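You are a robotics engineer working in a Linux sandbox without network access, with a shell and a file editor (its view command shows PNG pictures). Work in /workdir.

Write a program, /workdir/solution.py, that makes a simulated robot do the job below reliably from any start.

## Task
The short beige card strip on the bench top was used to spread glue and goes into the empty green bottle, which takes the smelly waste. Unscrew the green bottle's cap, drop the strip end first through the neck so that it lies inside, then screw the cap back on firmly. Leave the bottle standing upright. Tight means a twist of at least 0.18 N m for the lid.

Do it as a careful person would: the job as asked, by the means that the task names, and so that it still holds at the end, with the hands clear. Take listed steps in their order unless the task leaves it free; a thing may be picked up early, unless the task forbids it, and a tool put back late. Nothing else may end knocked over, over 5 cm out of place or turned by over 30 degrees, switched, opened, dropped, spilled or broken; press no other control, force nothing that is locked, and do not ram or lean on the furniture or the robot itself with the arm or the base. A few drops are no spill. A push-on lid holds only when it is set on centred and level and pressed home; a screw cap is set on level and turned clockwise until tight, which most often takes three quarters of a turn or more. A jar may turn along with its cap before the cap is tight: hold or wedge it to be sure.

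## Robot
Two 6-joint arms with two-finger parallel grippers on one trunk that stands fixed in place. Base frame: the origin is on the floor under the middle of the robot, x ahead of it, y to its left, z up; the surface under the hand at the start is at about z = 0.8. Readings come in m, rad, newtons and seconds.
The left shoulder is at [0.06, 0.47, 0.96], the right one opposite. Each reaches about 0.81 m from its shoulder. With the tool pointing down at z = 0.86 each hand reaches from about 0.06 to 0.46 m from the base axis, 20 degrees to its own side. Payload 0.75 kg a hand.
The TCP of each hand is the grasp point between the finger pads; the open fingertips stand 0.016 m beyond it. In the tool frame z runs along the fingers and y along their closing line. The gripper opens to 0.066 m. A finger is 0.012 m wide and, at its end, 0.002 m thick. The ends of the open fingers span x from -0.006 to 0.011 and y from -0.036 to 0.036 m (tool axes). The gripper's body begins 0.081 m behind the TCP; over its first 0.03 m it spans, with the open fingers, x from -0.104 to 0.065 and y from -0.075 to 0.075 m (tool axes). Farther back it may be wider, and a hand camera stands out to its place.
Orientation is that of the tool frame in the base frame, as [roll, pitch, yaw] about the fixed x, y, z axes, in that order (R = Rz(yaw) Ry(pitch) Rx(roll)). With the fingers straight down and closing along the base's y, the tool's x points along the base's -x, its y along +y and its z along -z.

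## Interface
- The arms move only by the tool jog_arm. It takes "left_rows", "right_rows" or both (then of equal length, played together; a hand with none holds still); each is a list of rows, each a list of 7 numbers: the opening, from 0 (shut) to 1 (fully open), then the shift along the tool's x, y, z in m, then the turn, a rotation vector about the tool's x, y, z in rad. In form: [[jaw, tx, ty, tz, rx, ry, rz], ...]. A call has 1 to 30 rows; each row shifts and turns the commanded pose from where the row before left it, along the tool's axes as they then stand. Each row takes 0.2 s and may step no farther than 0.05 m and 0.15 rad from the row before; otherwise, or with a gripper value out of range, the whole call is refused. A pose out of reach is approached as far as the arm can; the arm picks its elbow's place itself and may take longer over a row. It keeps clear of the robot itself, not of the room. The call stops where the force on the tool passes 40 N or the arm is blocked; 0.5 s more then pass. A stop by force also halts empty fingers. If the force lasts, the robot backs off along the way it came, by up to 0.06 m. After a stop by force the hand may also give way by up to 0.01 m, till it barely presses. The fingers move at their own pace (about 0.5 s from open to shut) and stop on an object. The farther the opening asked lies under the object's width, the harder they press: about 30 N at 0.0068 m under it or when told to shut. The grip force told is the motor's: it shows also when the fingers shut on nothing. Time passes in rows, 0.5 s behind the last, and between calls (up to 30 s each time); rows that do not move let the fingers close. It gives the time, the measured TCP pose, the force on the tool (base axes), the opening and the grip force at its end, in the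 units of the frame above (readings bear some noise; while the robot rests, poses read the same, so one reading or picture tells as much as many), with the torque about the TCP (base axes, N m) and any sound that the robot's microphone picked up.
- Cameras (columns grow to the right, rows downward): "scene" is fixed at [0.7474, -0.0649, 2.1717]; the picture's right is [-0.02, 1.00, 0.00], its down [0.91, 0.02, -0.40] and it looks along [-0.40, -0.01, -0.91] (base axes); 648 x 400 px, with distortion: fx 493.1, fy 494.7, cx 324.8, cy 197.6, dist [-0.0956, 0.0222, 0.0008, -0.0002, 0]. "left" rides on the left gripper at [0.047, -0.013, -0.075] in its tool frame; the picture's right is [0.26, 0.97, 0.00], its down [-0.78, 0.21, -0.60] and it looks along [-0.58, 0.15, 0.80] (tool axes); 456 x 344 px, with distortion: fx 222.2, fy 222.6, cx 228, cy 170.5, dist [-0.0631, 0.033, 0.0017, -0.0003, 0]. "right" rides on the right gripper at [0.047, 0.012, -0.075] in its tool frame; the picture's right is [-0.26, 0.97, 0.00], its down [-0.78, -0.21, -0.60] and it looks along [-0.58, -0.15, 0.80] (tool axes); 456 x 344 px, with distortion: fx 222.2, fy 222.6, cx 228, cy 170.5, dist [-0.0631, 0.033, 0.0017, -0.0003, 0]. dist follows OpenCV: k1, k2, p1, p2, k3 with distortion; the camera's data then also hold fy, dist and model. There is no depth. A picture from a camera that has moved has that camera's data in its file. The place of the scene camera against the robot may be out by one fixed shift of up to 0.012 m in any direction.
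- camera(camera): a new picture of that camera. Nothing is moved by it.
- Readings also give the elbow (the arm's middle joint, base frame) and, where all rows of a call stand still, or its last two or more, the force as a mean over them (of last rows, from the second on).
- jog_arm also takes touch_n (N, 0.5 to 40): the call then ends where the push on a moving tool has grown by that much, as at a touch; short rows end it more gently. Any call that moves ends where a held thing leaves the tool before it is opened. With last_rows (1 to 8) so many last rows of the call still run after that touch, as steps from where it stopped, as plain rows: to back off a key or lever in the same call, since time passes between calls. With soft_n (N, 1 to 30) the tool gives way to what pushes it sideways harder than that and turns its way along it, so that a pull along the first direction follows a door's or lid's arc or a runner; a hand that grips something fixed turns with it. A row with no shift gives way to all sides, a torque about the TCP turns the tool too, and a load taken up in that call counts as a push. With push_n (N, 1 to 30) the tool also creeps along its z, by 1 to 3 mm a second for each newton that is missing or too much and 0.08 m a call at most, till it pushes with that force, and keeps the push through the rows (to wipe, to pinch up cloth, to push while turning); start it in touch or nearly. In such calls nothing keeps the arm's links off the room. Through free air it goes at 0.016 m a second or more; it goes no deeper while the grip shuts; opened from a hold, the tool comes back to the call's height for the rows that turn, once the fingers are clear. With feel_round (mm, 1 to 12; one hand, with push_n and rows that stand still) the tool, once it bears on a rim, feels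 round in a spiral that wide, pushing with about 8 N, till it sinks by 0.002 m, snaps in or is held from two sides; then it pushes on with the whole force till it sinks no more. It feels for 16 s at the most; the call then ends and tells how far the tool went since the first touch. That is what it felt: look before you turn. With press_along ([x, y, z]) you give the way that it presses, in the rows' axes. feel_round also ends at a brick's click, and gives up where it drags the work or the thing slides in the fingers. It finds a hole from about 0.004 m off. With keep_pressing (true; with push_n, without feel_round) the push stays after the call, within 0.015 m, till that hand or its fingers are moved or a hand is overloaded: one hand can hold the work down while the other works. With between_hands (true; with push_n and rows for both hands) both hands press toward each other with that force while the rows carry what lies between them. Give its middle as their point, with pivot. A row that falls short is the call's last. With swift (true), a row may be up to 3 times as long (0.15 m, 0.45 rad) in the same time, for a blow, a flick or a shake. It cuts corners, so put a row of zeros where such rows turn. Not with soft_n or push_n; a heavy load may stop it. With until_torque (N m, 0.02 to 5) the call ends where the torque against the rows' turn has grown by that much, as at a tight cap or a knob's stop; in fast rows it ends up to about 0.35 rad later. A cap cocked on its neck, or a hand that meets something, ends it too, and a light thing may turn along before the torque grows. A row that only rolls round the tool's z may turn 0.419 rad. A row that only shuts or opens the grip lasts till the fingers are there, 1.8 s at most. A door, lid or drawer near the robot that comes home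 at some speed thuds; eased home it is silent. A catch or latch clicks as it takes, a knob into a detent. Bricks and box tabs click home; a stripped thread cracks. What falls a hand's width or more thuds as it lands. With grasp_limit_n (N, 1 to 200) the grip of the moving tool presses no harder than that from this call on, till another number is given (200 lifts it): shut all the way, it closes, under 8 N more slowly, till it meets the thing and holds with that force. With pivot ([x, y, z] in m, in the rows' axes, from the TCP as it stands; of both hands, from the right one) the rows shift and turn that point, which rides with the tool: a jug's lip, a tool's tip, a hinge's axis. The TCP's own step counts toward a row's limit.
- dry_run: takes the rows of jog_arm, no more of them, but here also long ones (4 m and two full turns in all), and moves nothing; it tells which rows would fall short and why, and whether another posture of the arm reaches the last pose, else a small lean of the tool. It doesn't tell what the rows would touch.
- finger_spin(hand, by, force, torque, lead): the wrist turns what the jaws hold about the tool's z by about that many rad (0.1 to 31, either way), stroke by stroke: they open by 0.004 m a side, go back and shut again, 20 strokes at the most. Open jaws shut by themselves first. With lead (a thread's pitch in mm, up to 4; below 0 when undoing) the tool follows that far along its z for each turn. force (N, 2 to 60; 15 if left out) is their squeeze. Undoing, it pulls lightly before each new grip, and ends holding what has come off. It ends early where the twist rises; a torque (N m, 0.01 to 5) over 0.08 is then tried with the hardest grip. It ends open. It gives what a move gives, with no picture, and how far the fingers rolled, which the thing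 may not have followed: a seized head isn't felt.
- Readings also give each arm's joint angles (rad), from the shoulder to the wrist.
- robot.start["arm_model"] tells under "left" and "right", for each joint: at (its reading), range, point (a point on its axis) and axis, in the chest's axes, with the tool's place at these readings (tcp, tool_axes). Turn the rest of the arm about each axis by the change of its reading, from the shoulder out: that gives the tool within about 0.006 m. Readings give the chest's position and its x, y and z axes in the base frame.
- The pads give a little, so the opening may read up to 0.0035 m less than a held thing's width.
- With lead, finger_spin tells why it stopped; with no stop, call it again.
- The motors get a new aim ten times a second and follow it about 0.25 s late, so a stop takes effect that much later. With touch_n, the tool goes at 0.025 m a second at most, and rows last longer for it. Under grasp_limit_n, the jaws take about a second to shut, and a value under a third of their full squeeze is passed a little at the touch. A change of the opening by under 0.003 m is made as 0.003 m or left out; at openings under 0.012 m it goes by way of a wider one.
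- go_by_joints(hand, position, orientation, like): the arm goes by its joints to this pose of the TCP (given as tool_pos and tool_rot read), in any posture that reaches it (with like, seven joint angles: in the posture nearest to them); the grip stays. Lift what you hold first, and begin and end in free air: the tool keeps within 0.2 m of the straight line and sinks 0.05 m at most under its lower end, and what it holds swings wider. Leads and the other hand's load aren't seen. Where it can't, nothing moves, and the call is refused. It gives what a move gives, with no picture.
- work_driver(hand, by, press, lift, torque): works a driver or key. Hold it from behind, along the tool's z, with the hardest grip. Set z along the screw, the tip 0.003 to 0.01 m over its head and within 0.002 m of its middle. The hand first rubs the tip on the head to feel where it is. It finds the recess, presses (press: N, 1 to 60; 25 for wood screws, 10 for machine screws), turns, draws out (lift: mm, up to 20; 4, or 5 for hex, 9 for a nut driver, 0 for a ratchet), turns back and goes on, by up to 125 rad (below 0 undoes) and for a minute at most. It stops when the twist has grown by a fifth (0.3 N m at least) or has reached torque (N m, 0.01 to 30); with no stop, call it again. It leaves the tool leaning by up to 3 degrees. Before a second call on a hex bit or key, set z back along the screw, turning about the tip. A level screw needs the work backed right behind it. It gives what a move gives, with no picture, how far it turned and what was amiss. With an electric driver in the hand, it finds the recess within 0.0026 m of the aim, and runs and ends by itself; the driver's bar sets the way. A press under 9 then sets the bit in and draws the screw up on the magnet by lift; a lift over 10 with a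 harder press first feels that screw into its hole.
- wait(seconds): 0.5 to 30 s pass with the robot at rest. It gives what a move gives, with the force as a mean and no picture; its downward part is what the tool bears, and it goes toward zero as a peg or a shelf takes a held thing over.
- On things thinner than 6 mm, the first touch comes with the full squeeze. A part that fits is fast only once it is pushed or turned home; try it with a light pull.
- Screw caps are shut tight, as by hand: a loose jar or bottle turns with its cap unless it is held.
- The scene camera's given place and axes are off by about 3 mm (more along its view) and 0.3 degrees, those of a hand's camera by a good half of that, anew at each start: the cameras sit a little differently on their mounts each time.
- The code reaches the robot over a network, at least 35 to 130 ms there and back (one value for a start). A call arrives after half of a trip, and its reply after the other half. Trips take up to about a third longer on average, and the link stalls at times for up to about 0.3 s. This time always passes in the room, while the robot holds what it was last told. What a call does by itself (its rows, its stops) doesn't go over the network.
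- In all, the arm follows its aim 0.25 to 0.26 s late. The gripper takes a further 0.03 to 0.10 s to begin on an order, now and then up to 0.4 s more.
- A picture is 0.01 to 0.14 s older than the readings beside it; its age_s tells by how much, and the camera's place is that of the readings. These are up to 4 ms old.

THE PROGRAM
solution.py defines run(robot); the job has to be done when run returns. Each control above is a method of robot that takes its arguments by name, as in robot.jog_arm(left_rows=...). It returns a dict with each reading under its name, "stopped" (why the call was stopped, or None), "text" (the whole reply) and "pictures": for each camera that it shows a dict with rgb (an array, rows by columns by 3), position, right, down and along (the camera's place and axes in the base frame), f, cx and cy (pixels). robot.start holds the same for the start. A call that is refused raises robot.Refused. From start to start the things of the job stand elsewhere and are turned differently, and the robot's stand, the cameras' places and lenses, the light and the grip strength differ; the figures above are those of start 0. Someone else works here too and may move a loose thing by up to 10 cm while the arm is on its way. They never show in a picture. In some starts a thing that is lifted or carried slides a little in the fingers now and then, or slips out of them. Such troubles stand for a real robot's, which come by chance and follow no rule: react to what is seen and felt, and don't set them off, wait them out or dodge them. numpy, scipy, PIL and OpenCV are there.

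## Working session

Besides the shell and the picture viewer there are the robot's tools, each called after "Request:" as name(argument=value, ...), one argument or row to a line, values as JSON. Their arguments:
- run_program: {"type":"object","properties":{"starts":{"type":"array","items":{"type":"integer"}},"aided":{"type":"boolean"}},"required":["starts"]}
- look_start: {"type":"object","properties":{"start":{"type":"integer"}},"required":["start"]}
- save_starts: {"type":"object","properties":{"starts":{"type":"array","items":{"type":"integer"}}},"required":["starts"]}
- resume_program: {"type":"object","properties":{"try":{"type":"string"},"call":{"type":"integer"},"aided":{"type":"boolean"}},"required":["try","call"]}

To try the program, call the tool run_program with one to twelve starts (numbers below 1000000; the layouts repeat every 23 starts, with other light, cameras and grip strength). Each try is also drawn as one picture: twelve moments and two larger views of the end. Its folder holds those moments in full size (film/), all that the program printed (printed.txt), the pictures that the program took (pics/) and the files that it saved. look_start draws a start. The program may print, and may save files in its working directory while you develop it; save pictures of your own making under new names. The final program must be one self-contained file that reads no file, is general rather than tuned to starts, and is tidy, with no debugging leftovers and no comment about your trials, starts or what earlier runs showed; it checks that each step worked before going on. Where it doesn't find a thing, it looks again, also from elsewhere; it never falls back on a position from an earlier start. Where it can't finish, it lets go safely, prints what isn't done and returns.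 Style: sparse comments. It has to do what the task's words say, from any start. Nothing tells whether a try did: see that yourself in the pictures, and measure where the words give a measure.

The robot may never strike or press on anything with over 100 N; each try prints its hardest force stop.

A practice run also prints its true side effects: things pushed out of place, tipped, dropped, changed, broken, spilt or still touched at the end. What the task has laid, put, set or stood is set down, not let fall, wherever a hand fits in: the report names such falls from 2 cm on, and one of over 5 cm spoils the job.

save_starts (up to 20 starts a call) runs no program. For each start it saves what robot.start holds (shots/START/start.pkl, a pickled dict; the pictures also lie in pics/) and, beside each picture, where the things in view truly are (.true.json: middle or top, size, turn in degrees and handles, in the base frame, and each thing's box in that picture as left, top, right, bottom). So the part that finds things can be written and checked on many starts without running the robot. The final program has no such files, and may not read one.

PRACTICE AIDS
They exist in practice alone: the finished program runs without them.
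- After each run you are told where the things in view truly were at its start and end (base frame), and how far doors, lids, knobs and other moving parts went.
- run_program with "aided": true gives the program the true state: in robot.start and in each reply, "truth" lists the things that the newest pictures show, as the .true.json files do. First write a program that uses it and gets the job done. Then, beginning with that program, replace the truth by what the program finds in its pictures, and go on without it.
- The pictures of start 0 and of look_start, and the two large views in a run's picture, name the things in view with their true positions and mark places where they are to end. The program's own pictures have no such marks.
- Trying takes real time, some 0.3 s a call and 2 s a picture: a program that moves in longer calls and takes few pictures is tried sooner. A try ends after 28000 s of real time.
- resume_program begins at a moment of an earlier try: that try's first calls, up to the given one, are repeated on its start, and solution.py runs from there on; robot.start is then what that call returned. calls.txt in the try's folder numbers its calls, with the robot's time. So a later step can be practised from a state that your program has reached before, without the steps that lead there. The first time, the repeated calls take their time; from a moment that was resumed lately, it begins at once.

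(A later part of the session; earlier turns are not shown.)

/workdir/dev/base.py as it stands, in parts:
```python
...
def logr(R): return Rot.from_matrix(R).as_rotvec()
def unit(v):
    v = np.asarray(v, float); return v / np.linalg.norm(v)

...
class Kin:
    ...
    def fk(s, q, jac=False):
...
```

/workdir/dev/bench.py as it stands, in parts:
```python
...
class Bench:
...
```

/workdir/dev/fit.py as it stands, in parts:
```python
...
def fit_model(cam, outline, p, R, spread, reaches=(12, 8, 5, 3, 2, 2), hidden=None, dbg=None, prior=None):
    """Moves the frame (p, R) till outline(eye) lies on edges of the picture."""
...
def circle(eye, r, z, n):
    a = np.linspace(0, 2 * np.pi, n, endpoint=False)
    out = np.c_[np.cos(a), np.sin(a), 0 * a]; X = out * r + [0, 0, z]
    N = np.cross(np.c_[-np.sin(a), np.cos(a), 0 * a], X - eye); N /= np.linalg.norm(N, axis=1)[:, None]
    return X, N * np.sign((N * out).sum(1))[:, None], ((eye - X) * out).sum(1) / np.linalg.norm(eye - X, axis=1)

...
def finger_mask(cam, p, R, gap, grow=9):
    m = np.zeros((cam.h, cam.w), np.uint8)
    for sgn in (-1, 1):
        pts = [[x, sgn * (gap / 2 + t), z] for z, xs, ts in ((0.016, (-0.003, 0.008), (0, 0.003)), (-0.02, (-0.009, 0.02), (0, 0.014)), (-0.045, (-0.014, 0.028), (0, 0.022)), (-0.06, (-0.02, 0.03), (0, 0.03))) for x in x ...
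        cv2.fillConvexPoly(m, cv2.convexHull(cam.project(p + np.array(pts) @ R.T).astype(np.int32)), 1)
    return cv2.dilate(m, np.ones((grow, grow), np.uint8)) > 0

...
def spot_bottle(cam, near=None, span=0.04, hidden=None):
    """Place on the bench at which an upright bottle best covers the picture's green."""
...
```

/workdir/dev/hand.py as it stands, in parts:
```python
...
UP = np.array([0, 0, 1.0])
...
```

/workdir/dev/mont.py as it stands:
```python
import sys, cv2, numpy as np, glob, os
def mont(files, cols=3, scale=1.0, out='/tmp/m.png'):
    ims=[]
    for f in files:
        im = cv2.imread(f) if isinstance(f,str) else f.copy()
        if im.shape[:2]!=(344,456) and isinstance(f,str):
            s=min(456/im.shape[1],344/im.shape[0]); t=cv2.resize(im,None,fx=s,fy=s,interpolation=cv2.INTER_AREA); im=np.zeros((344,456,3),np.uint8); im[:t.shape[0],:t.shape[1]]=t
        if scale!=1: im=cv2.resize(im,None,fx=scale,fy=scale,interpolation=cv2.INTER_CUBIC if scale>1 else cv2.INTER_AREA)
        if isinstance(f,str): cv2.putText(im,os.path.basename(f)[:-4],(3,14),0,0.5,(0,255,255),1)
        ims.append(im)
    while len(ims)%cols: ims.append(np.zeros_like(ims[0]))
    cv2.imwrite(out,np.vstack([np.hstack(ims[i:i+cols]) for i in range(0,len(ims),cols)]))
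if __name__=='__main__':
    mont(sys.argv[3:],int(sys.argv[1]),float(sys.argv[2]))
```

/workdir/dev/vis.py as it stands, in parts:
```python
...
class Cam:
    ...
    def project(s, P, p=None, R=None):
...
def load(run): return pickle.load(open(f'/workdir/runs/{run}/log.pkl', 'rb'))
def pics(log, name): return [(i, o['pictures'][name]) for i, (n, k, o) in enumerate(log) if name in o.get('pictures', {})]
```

```bash
cd /workdir; sed -n '/====/,$p' runs/010_start19/out.txt | cut -c1-700 | head -60
```

```text
====
time: 106.0
 [0.4159 0.0921 1.0212] [20.4, -22.7, 8.9] [0.28, 0.3, 0.04]
   TRUE [('tle', [0.42, 0.095, 0.901], -141.0, 0), ('lid', [0.423, 0.096, 1.012], -166.0, 1)]
time: 124.0
 [0.4176 0.0924 1.0189] [5.4, -13.0, 26.4] [0.13, 0.6, 0.06]
   TRUE [('tle', [0.422, 0.094, 0.902], -142.0, 1), ('lid', [0.425, 0.096, 1.011], -167.0, 2)]
l twist t127 [0.4186 0.0923 1.0094] 1.63 F [-3.2, -3.3, 10.5] [-0.22, 0.25, 0.01] gap 0.031  []
time: 126.9
 [0.4186 0.0923 1.0094] [-3.2, -3.3, 10.5] [-0.22, 0.25, 0.01]
   TRUE [('tle', [0.422, 0.095, 0.902], -142.0, 2), ('lid', [0.425, 0.096, 1.001], 129.0, 2)]
[0.4201 0.0907 0.8852] [-0.04, 0.06, -0.05]
l twist t130 [0.4195 0.0916 1.0089] 0.53 F [-4.4, -0.9, 10.1] [-0.51, 0.27, 0.03] gap 0.031  []
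time: 129.5
 [0.4195 0.0916 1.0089] [-4.4, -0.9, 10.1] [-0.51, 0.27, 0.03]
   TRUE [('tle', [0.423, 0.095, 0.902], -142.0, 2), ('lid', [0.425, 0.097, 1.001], 66.0, 2)]
[0.4202 0.0907 0.8853] [0.12, -0.07, -0.05]
l twist t132 [0.418  0.0911 1.0075] -0.57 F [-10.0, 2.9, 7.6] [-0.62, 0.21, 0.06] gap 0.031  []
time: 132.2
 [0.418  0.0911 1.0075] [-10.0, 2.9, 7.6] [-0.62, 0.21, 0.06]
   TRUE [('tle', [0.422, 0.095, 0.902], -142.0, 2), ('lid', [0.424, 0.097, 1.0], 2.0, 1)]
[0.42   0.0909 0.8853] [0.0, 0.03, -0.05]
l twist t135 [0.4178 0.0914 1.0062] -1.67 F [7.0, -15.4, 23.9] [0.35, 0.81, 0.05] gap 0.031  []
time: 134.6
 [0.4178 0.0914 1.0062] [7.0, -15.4, 23.9] [0.35, 0.81, 0.05]
   TRUE [('tle', [0.423, 0.095, 0.902], -142.0, 2), ('lid', [0.426, 0.097, 0.999], -61.0, 2)]
[0.4204 0.0905 0.8852] [0.06, -0.08, -0.01]
l twist t137 [0.42   0.0921 1.0056] -2.54 F [3.3, -2.1, 3.8] [-0.03, -0.1, -0.41] gap 0.0313 stopped in row 6 (left hand): the torque grew by the amount asked; the commanded pose is now the measured one []
time: 136.6
 [0.42   0.0921 1.0056] [3.3, -2.1, 3.8] [-0.03, -0.1, -0.41]
   TRUE [('tle', [0.423, 0.095, 0.902], -142.0, 2), ('lid', [0.426, 0.097, 0.999], -105.0, 2)]
[0.4206 0.0903 0.8855] [-0.06, 0.08, 0.26]
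time: 136.6
left_tool_pos: [0.4292, 0.0988, 1.0027]
left_tool_rot: [-3.133, -0.049, -0.199]
left_wrist_force: [3.3, -2.1, 3.8]
left_torque: [-0.03, -0.1, -0.41]
left_finger_gap: 0.0313
left_gripper_force: 33.1
left_joint angles: [0.801, 0.595, 0.0, 0.885, -0.035, 1.625, -2.543]
left_elbow: [0.211, 0.3137, 1.1751]
right_tool_pos: [0.4299, 0.086, 0.8934]
right_tool_rot: [2.363, 1.419, -2.969]
right_wrist_force: [-1.8, -3.0, -0.3]
right_torque: [-0.06, 0.08, 0.26]
right_finger_gap: 0.0554
right_gripper_force: 32.6
right_joint angles: [0.995, 0.799, 0.0, 1.553, 0.063, -0.675, 0.061]
right_elbow: [0.2001, -0.255, 1.126]
left joints allow a turn about the tool's z of: [0.524, -5.411]
chest position: [-0.0002, 0.0001, 0.96]
chest axes: [[1.0, 0.0, 0.0001], [0.0, 1.0, 0.0001], [-0.0001, -0.0001, 1.0]]
stopped in row 6 (left hand): the torque grew by the amount asked; the commanded pose is now the measured one
```

```bash
cd /workdir/dev; python3 - <<'E'
from vis import *
log=load('010_start19')
for i in (70,72,80):
    n,k,o=log[i]; print(i,n,{a:b for a,b in k.items() if 'rows' not in a}); print([l for l in o['text'].split('\n') if not l.startswith(('left_','right_','chest'))]); print([k for k in o])
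print(json.dumps(log[-1][2]['truth'][:3])[:1500])
E
```

```text
70 jog_arm {'push_n': 8, 'feel_round': 5}
['time: 124.0', "left joints allow a turn about the tool's z of: [5.76, -0.349]", 'the left tool went since the first touch: [0.0023, 0.0, -0.0023]']
['stopped', 'text', 'time', 'left_tool_pos', 'left_tool_rot', 'left_wrist_force', 'left_mean force', 'left_torque', 'left_finger_gap', 'left_gripper_force', 'left_joint angles', 'left_elbow', 'right_tool_pos', 'right_tool_rot', 'right_wrist_force', 'right_mean force', 'right_torque', 'right_finger_gap', 'right_gripper_force', 'right_joint angles', 'right_elbow', "left joints allow a turn about the tool's z of", 'the left tool went since the first touch', 'chest position', 'chest axes', 'truth', 'pictures']
72 jog_arm {'push_n': 5, 'until_torque': 0.3}
['time: 126.9', "left joints allow a turn about the tool's z of: [4.538, -1.396]"]
['stopped', 'text', 'time', 'left_tool_pos', 'left_tool_rot', 'left_wrist_force', 'left_mean force', 'left_torque', 'left_finger_gap', 'left_gripper_force', 'left_joint angles', 'left_elbow', 'right_tool_pos', 'right_tool_rot', 'right_wrist_force', 'right_mean force', 'right_torque', 'right_finger_gap', 'right_gripper_force', 'right_joint angles', 'right_elbow', "left joints allow a turn about the tool's z of", 'chest position', 'chest axes', 'truth', 'pictures']
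80 jog_arm {'push_n': 5, 'until_torque': 0.3}
['time: 136.6', "left joints allow a turn about the tool's z of: [0.524, -5.411]", 'stopped in row 6 (left hand): the torque grew by the amount asked; the commanded pose is now the measured one']
['stopped', 'text', 'time', 'left_tool_pos', 'left_tool_rot', 'left_wrist_force', 'left_torque', 'left_finger_gap', 'left_gripper_force', 'left_joint angles', 'left_elbow', 'right_tool_pos', 'right_tool_rot', 'right_wrist_force', 'right_torque', 'right_finger_gap', 'right_gripper_force', 'right_joint angles', 'right_elbow', "left joints allow a turn about the tool's z of", 'chest position', 'chest axes', 'stopped in row 6 (left hand)', 'truth', 'pictures']
[{"name": "thinner bottle", "centre": [0.423, 0.095, 0.902], "size": [0.06, 0.06, 0.203], "yaw": -142.0, "tilt": 2, "foot_top_z": [0.799, 1.005]}, {"name": "card strip", "centre": [0.378, -0.14, 0.801], "size": [0.05, 0.018, 0.002], "yaw": 89.0, "tilt": 0, "foot_top_z": [0.8, 0.802]}, {"name": "lid", "centre": [0.426, 0.097, 0.999], "size": [0.033, 0.033, 0.016], "yaw": -105.0, "tilt": 2, "foot_top_z": [0.99, 1.008]}]
```

```bash
cd /workdir/dev; python3 - <<'E'
from bench import *
for i in range(23):
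    T={x['name']:x for x in json.load(open(f'../shots/{i}/pics/000_scene.true.json'))['things']}
    s = pickle.load(open(f'../shots/{i}/start.pkl', 'rb')); B=Bench(Cam(s['pictures']['scene']))
    b=np.array(T['thinner bottle']['centre'][:2]); c=np.array(T['card strip']['centre'][:2]); y=T['card strip']['yaw']
    L=np.array([.06,.47]); R=np.array([.06,-.47])
    f=lambda p,S:(np.linalg.norm(p-S), np.degrees(np.arctan2(*(p-S)[::-1])))
    rel=lambda a:(y-a+90)%180-90
    print('%2d band %.2f %.2f bottle %s L %.2f R %.2f | strip %s L %.2f (%4.0f) R %.2f (%4.0f) sep %.2f back %.2f'%(i,B.front,B.back,b,f(b,L)[0],f(b,R)[0],c,f(c,L)[0],rel(f(c,L)[1]),f(c,R)[0],rel(f(c,R)[1]),np.linalg.norm(b-c),B.back-c[0]), np.round(s['left_tool_pos'],2), np.round(s['right_tool_pos'],2))
E
```

```text
 0 band 0.18 0.47 bottle [0.35  0.147] L 0.43 R 0.68 | strip [0.423 0.043] L 0.56 (  44) R 0.63 ( -61) sep 0.13 back 0.05 [0.3  0.3  1.21] [ 0.3  -0.47  1.16]
 1 band 0.23 0.51 bottle [0.467 0.112] L 0.54 R 0.71 | strip [ 0.48  -0.053] L 0.67 (  -6) R 0.59 (  78) sep 0.17 back 0.03 [0.26 0.13 1.19] [ 0.3  -0.47  1.16]
 2 band 0.24 0.53 bottle [0.389 0.198] L 0.43 R 0.74 | strip [0.425 0.103] L 0.52 ( -72) R 0.68 (   5) sep 0.10 back 0.10 [0.27 0.23 1.19] [ 0.3  -0.47  1.16]
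 3 band 0.23 0.54 bottle [0.312 0.097] L 0.45 R 0.62 | strip [0.301 0.003] L 0.53 ( -55) R 0.53 (  -1) sep 0.09 back 0.24 [0.27 0.22 1.19] [ 0.3  -0.47  1.16]
 4 band 0.19 0.49 bottle [0.25  0.159] L 0.36 R 0.66 | strip [0.381 0.07 ] L 0.51 ( -35) R 0.63 (  35) sep 0.16 back 0.11 [0.25 0.34 1.19] [ 0.3  -0.47  1.16]
 5 band 0.25 0.55 bottle [0.388 0.281] L 0.38 R 0.82 | strip [0.359 0.108] L 0.47 ( -29) R 0.65 (  38) sep 0.18 back 0.20 [0.31 0.42 1.19] [ 0.3  -0.47  1.16]
 6 band 0.25 0.49 bottle [0.302 0.038] L 0.50 R 0.56 | strip [ 0.447 -0.084] L 0.68 ( -25) R 0.55 (  55) sep 0.19 back 0.04 [0.25 0.14 1.19] [ 0.27 -0.12  1.19]
 7 band 0.23 0.42 bottle [0.363 0.266] L 0.37 R 0.80 | strip [ 0.411 -0.094] L 0.66 ( -51) R 0.51 (  24) sep 0.36 back 0.01 [0.31 0.28 1.19] [ 0.3  -0.47  1.16]
 8 band 0.24 0.54 bottle [0.353 0.153] L 0.43 R 0.69 | strip [0.47  0.105] L 0.55 ( -30) R 0.71 (  53) sep 0.13 back 0.07 [0.29 0.3  1.19] [ 0.3  -0.47  1.16]
 9 band 0.24 0.54 bottle [0.403 0.086] L 0.51 R 0.65 | strip [0.401 0.004] L 0.58 (  38) R 0.58 ( -70) sep 0.08 back 0.14 [0.29 0.21 1.19] [ 0.3  -0.47  1.16]
10 band 0.19 0.47 bottle [0.361 0.089] L 0.49 R 0.63 | strip [ 0.406 -0.13 ] L 0.69 ( -46) R 0.49 (  30) sep 0.22 back 0.07 [0.3  0.2  1.19] [ 0.3  -0.47  1.16]
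11 band 0.23 0.52 bottle [0.479 0.224] L 0.49 R 0.81 | strip [ 0.432 -0.058] L 0.65 (  33) R 0.56 ( -70) sep 0.29 back 0.09 [0.27 0.22 1.19] [ 0.3  -0.47  1.16]
12 band 0.23 0.54 bottle [0.416 0.278] L 0.40 R 0.83 | strip [ 0.345 -0.037] L 0.58 ( -31) R 0.52 (  31) sep 0.32 back 0.19 [0.3  0.29 1.19] [ 0.3  -0.47  1.16]
13 band 0.25 0.53 bottle [0.464 0.296] L 0.44 R 0.87 | strip [ 0.472 -0.073] L 0.68 (  10) R 0.57 ( -87) sep 0.37 back 0.06 [0.28 0.31 1.19] [ 0.3  -0.47  1.16]
14 band 0.24 0.51 bottle [0.464 0.057] L 0.58 R 0.66 | strip [ 0.453 -0.122] L 0.71 (   7) R 0.52 (  89) sep 0.18 back 0.06 [0.26 0.14 1.19] [ 0.3  -0.47  1.16]
15 band 0.24 0.53 bottle [0.348 0.21 ] L 0.39 R 0.74 | strip [ 0.461 -0.115] L 0.71 ( -49) R 0.54 (  33) sep 0.34 back 0.07 [0.27 0.23 1.19] [ 0.3  -0.47  1.16]
16 band 0.24 0.52 bottle [0.441 0.25 ] L 0.44 R 0.81 | strip [ 0.366 -0.08 ] L 0.63 ( -31) R 0.50 (  36) sep 0.34 back 0.16 [0.29 0.3  1.21] [ 0.3  -0.47  1.16]
17 band 0.24 0.53 bottle [0.402 0.26 ] L 0.40 R 0.81 | strip [0.436 0.084] L 0.54 ( -23) R 0.67 (  55) sep 0.18 back 0.10 [0.3  0.39 1.19] [ 0.3  -0.47  1.16]
18 band 0.24 0.55 bottle [0.39  0.116] L 0.48 R 0.67 | strip [ 0.492 -0.026] L 0.66 ( -48) R 0.62 (  37) sep 0.17 back 0.06 [0.27 0.22 1.19] [ 0.3  -0.47  1.16]
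19 band 0.23 0.53 bottle [0.421 0.093] L 0.52 R 0.67 | strip [ 0.378 -0.14 ] L 0.69 ( -29) R 0.46 (  43) sep 0.24 back 0.16 [0.26 0.13 1.19] [ 0.3  -0.47  1.16]
20 band 0.24 0.54 bottle [0.471 0.146] L 0.52 R 0.74 | strip [ 0.502 -0.016] L 0.66 (  21) R 0.63 ( -73) sep 0.16 back 0.03 [0.28 0.21 1.21] [ 0.3  -0.47  1.16]
21 band 0.23 0.51 bottle [0.453 0.206] L 0.47 R 0.78 | strip [0.459 0.11 ] L 0.54 ( -14) R 0.70 (  69) sep 0.10 back 0.05 [0.27 0.23 1.19] [ 0.3  -0.47  1.16]
22 band 0.24 0.54 bottle [0.468 0.12 ] L 0.54 R 0.72 | strip [0.37  0.045] L 0.53 ( -36) R 0.60 (  31) sep 0.12 back 0.17 [0.3  0.19 1.19] [ 0.3  -0.47  1.16]
```

```bash
cd /workdir; python3 dev/mont.py 4 1 $(for i in 0 1 2 3 4 5 6 7 8 9 10 11; do cp shots/$i/pics/000_scene.png /tmp/s$i.png; echo /tmp/s$i.png; done)
```

```text
(no output)
```

View /tmp/m.png

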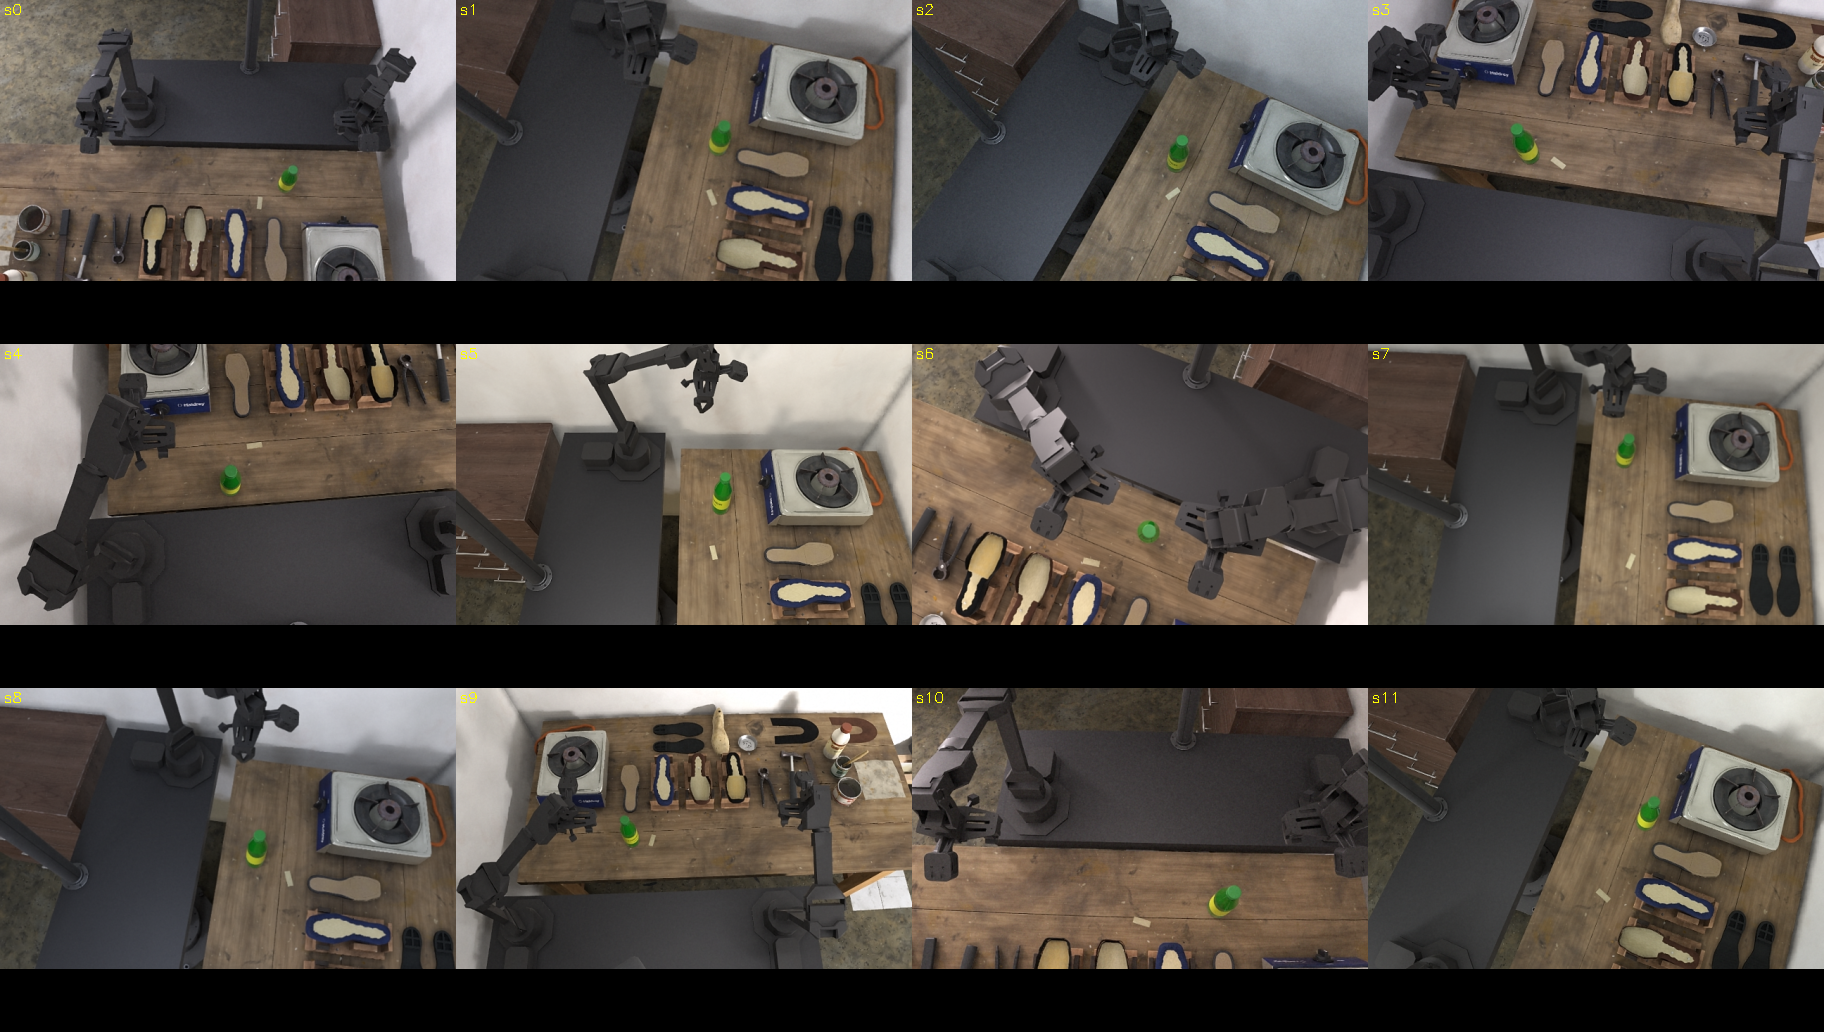

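```bash
cd /workdir; ls runs/008_start19/pics | grep right.png; python3 dev/mont.py 3 1.4 $(ls runs/008_start19/pics/*right.png | head -7 | tail -6)
```

```text
000_right.png
002_right.png
005_right.png
007_right.png
011_right.png
016_right.png
019_right.png
022_right.png
024_right.png
```

View /tmp/m.png

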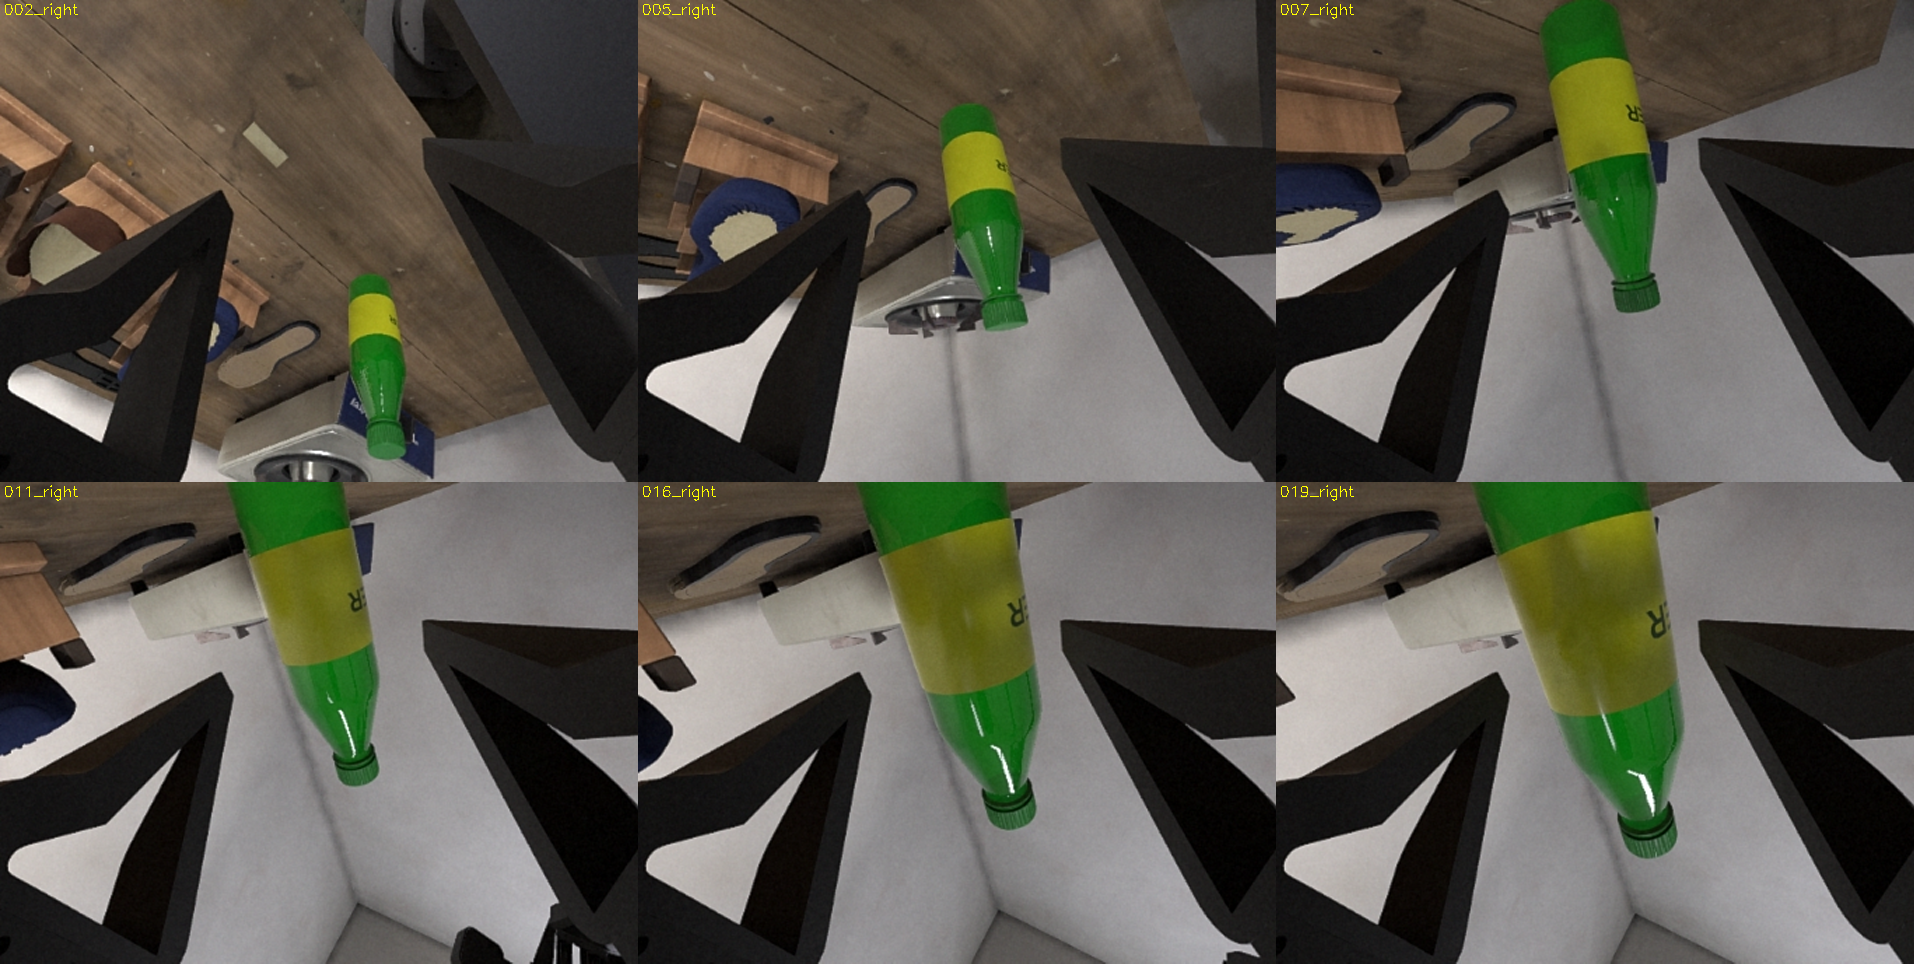

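```bash
cd /workdir/dev; cat > t5.py <<'E'
from fit import *
np.set_printoptions(suppress=True, linewidth=200)
log=load('008_start19'); ps=pics(log,'right'); print([i for i,_ in ps])
ims=[]
for i,pic in ps[2:5]:
    c=Cam(pic); o=[x[2] for x in log[:i] if 'left_tool_pos' in x[2]][-1]
    hid = finger_mask(c, np.array(o['right_tool_pos']), Rot.from_euler('xyz', o['right_tool_rot']).as_matrix(), 0.066)
    p,_=spot_bottle(c,np.array([.42,.09,.8]),0.04,hid); R=np.eye(3); d={}
    for k in range(3):
        p,R,q,n=fit_model(c,bottle_outline,p,R,[.05,.05,.05,.2,.2,1e-4],(20,12,8,5,3,2,2),hidden=hid,dbg=d)
    print(i,p,np.degrees(logr(R)),q,n,R.T@(c.p-p))
    e=R.T@(c.p-p); s=unit(np.cross(UP,e))
    Z,Y=np.meshgrid(np.arange(0.22,-0.02,-0.0002),np.arange(-0.045,0.045,0.0002),indexing='ij')
    P=p+(Z[...,None]*UP+Y[...,None]*s)@R.T
    uv=c.project(P).astype(np.float32); im=cv2.remap(c.rgb,uv[...,0],uv[...,1],cv2.INTER_CUBIC)[...,::-1].copy()
    im=np.clip(im*1.3,0,255).astype(np.uint8)
    X=d['X']; t=(e@unit(e*[1,1,0]))/((e-X)@unit(e*[1,1,0])); Q=e+(X-e)*t[:,None]
    for x,g in zip(Q,d['good']): cv2.circle(im,(int((x@s+.045)/.0002),int((.22-x[2])/.0002)),2,(255,0,255) if g else (0,0,255),-1)
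    for z in np.arange(0,0.22,0.01): cv2.putText(im,'-%d'%round(z*1000),(0,int((.22-z)/.0002)+4),0,.45,(255,255,0),1)
    ims.append(im)
cv2.imwrite('/tmp/m.png',np.hstack(ims))
E
python3 t5.py
```

```text
[0, 2, 4, 6, 9, 13, 16, 18, 20]
4 [0.42090304 0.10557628 0.81085208] [3.68516131 2.94084138 0.00534494] 0.8020833333333334 154 [-0.15947229 -0.18793558  0.2389554 ]
6 [0.42999228 0.10895436 0.79351449] [11.44055599 -2.26562329 -0.00969479] 0.5766871165644172 94 [-0.13983076 -0.16268482  0.19302015]
9 [0.42345522 0.06508153 0.89303746] [-30.04328664  25.31747887   0.58824941] 0.48026315789473684 73 [-0.08377188 -0.08668881 -0.14163736]
```

View /tmp/m.png

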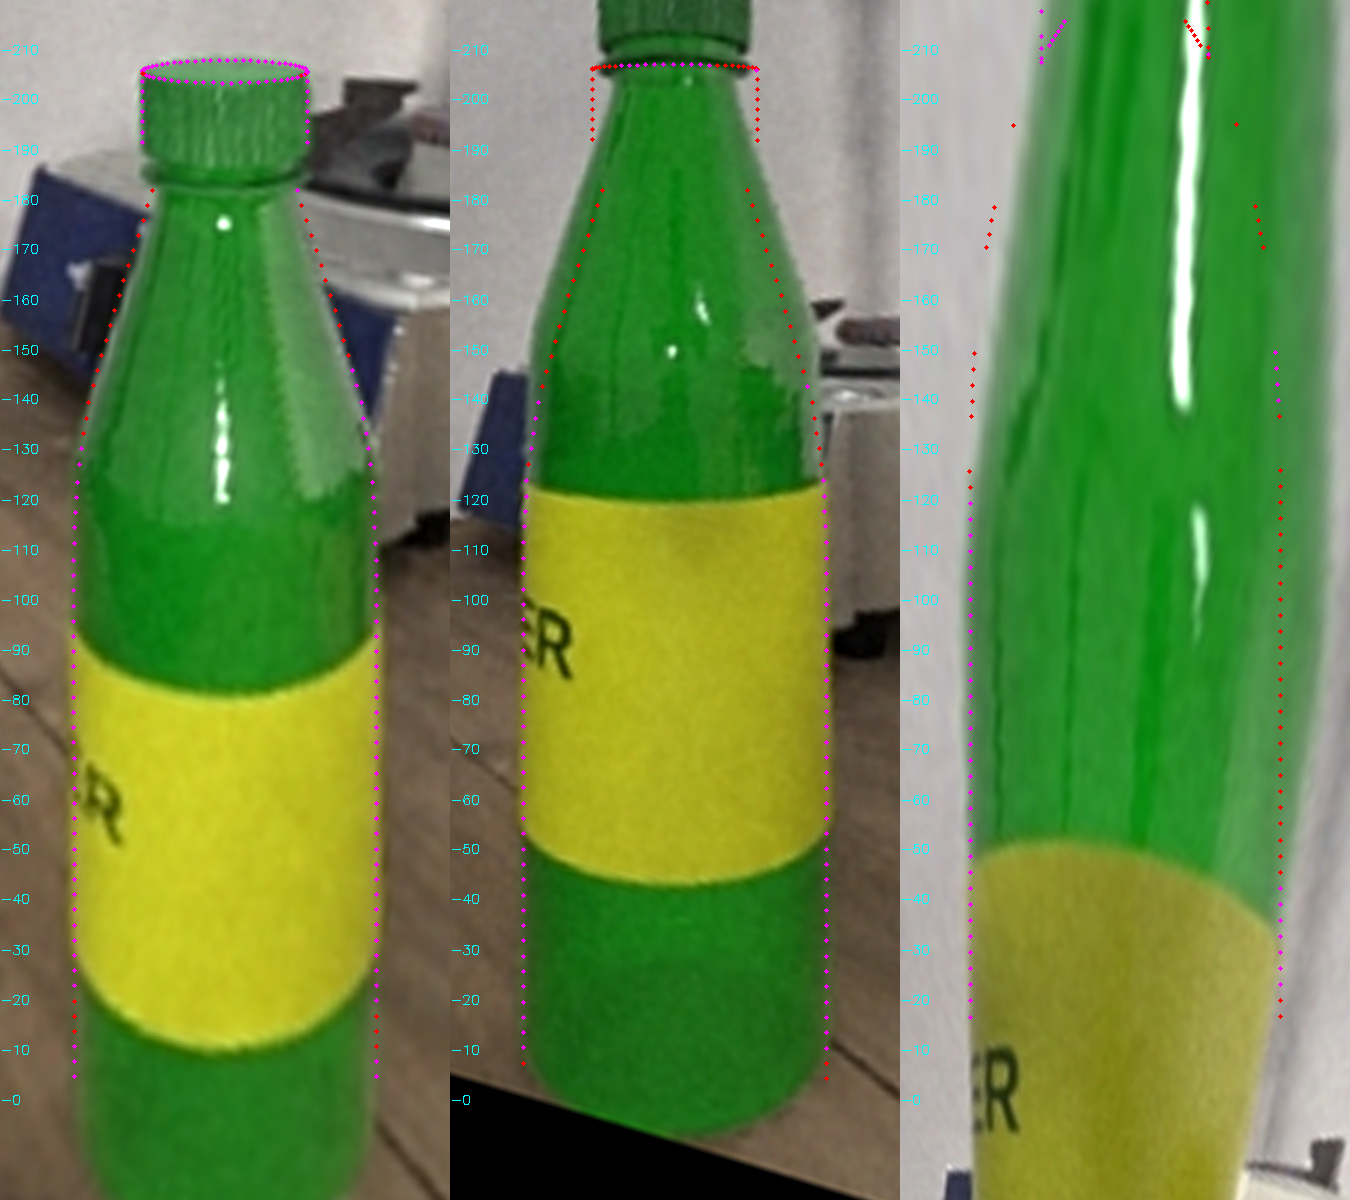

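```bash
cd /workdir/dev; cat > t6.py <<'E'
from fit import *
import itertools
np.set_printoptions(suppress=True, linewidth=200)
ims=[]
for run,name,idx in (('009_start19','left',(7,10,11,14,17,18,19)),):
  log=load(run); ps=pics(log,name); print([i for i,_ in ps])
  for i,pic in [p for p in ps if p[0] in (53,58,73,75,77,79)]:
    c=Cam(pic); o=[x[2] for x in log[:i] if 'left_tool_pos' in x[2]][-1]
    im=np.clip((c.rgb[...,::-1]/255.)**0.5*255,0,255).astype(np.uint8)
    ims.append(cv2.resize(im,None,fx=1.4,fy=1.4,interpolation=cv2.INTER_CUBIC))
cv2.imwrite('/tmp/m.png',np.vstack([np.hstack(ims[:3]),np.hstack(ims[3:6])]))
E
python3 t6.py; ls ../runs/010_start19/film
```

```text
[0, 22, 26, 29, 31, 33, 35, 37, 39, 41, 43, 45, 48, 50, 53, 55, 58, 61, 67, 69, 71, 73, 75, 77, 79]
00_60s.png
01_69s.png
02_75s.png
03_75s.png
04_80s.png
05_90s.png
06_95s.png
07_106s.png
08_124s.png
09_124s.png
10_132s.png
11_137s.png
```

View /workdir/runs/010_start19/film.png

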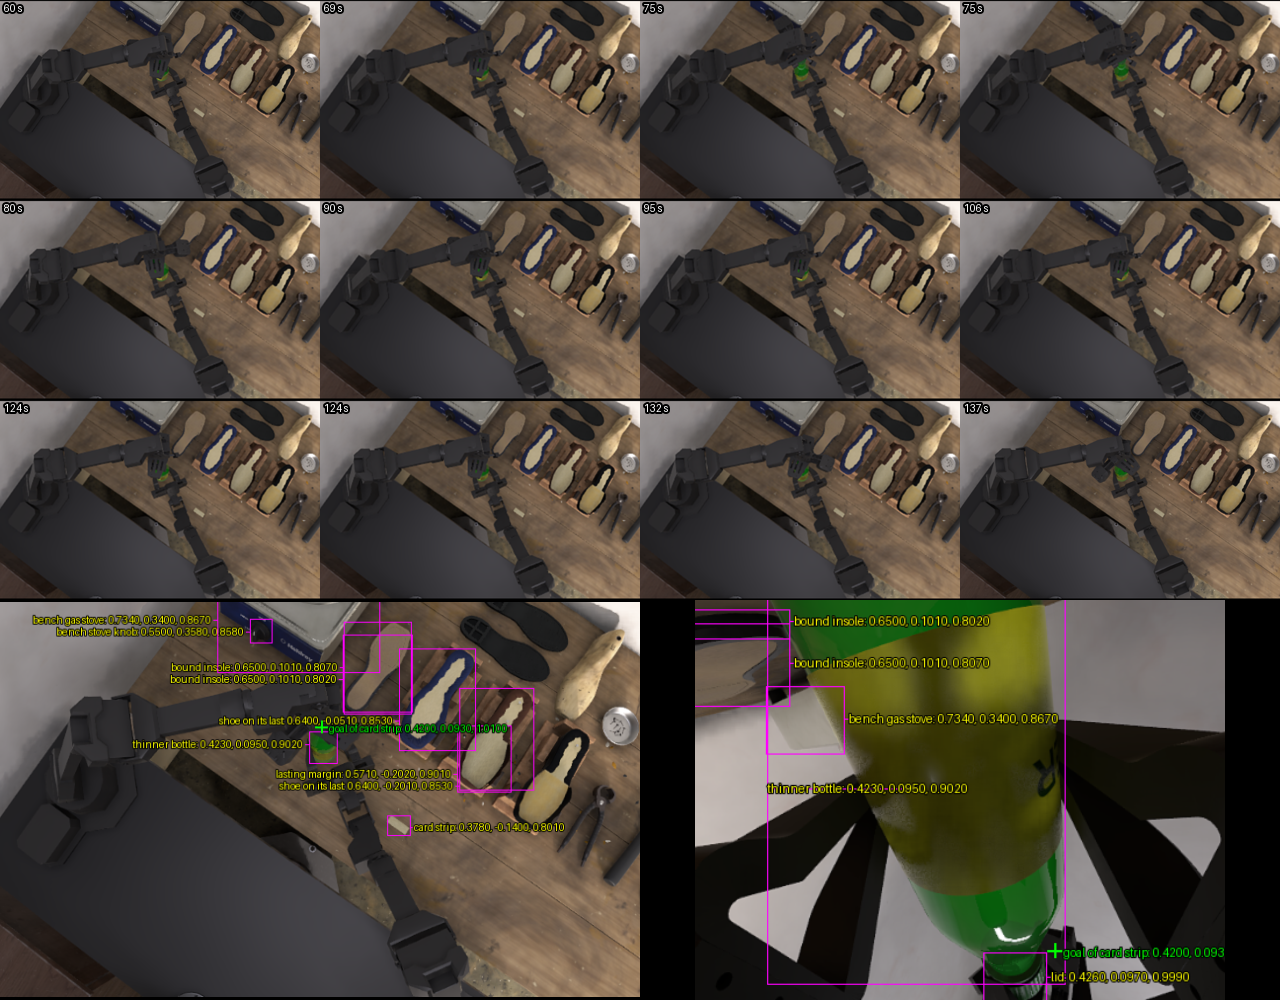

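```bash
cd /workdir/dev; python3 - <<'E'
from vis import *
np.set_printoptions(suppress=True, linewidth=200,precision=4)
for i in (0,6,13):
  s=pickle.load(open(f'../shots/{i}/start.pkl','rb'))
  for side in ('left','right'):
    k=Kin(s,side); p,R,J,pt=k.fk(np.zeros(6),True)
    if i==0: print(k.range.T, '\naxes\n',J[3:].T,'\npts\n',pt,'\n',R)
    print(i,side,p,pt[1],pt[2],pt[4])
print(s['arm_model']['left'].keys(), s.keys())
E
```

```text
[[-3.0543 -1.8151  0.0349 -3.0543 -1.8326 -3.0543]
 [ 3.0543  1.2217  3.1067  3.0543  2.1991  3.0543]] 
axes
 [[ 0.      0.     -1.    ]
 [-0.0001  1.      0.    ]
 [-0.0001  1.     -0.    ]
 [ 0.0001  0.     -1.    ]
 [-0.      1.      0.    ]
 [ 0.0002  0.0001 -1.    ]] 
pts
 [[0.0601 0.4701 0.9121]
 [0.0601 0.4701 0.9601]
 [0.1197 0.4701 1.2601]
 [0.1197 0.4701 1.4601]
 [0.1197 0.4702 1.5601]
 [0.1196 0.4701 1.6648]] 
 [[ 1.      0.0008 -0.001 ]
 [-0.0008  1.     -0.0001]
 [ 0.001   0.0001  1.    ]]
0 left [0.1196 0.4701 1.7598] [0.0601 0.4701 0.9601] [0.1197 0.4701 1.2601] [0.1197 0.4702 1.5601]
[[-3.0543 -1.8151  0.0349 -3.0543 -1.8326 -3.0543]
 [ 3.0543  1.2217  3.1067  3.0543  2.1991  3.0543]] 
axes
 [[ 0.      0.      1.    ]
 [ 0.      1.      0.    ]
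 [ 0.      1.      0.    ]
 [ 0.0001 -0.      1.    ]
 [ 0.0001  1.     -0.    ]
 [ 0.0001 -0.      1.    ]] 
pts
 [[ 0.0601 -0.4699  0.912 ]
 [ 0.0601 -0.4699  0.9601]
 [ 0.1197 -0.4699  1.2601]
 [ 0.1198 -0.4699  1.4602]
 [ 0.1198 -0.47    1.5602]
 [ 0.1198 -0.4699  1.6649]] 
 [[ 1.     -0.0007 -0.0006]
 [ 0.0007  1.     -0.    ]
 [ 0.0006  0.      1.    ]]
0 right [ 0.1197 -0.4699  1.7599] [ 0.0601 -0.4699  0.9601] [ 0.1197 -0.4699  1.2601] [ 0.1198 -0.47    1.5602]
6 left [0.1196 0.47   1.7598] [0.0601 0.47   0.9601] [0.1197 0.47   1.2601] [0.1197 0.47   1.5601]
6 right [ 0.1196 -0.47    1.7599] [ 0.0601 -0.47    0.9601] [ 0.1196 -0.47    1.2601] [ 0.1196 -0.47    1.5601]
13 left [0.1193 0.4699 1.7599] [0.0599 0.4699 0.9602] [0.1194 0.4699 1.2602] [0.1194 0.4699 1.5602]
13 right [ 0.1193 -0.47    1.7599] [ 0.0599 -0.4701  0.9602] [ 0.1195 -0.4702  1.2602] [ 0.1194 -0.4701  1.5602]
dict_keys(['at', 'range', 'point', 'axis', 'slides', 'tcp', 'tool_axes']) dict_keys(['stopped', 'text', 'time', 'left_tool_pos', 'left_tool_rot', 'left_wrist_force', 'left_torque', 'left_finger_gap', 'left_gripper_force', 'left_joint angles', 'left_elbow', 'right_tool_pos', 'right_tool_rot', 'right_wrist_force', 'right_torque', 'right_finger_gap', 'right_gripper_force', 'right_joint angles', 'right_elbow', 'chest position', 'chest axes', 'pictures', 'arm_model'])
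```

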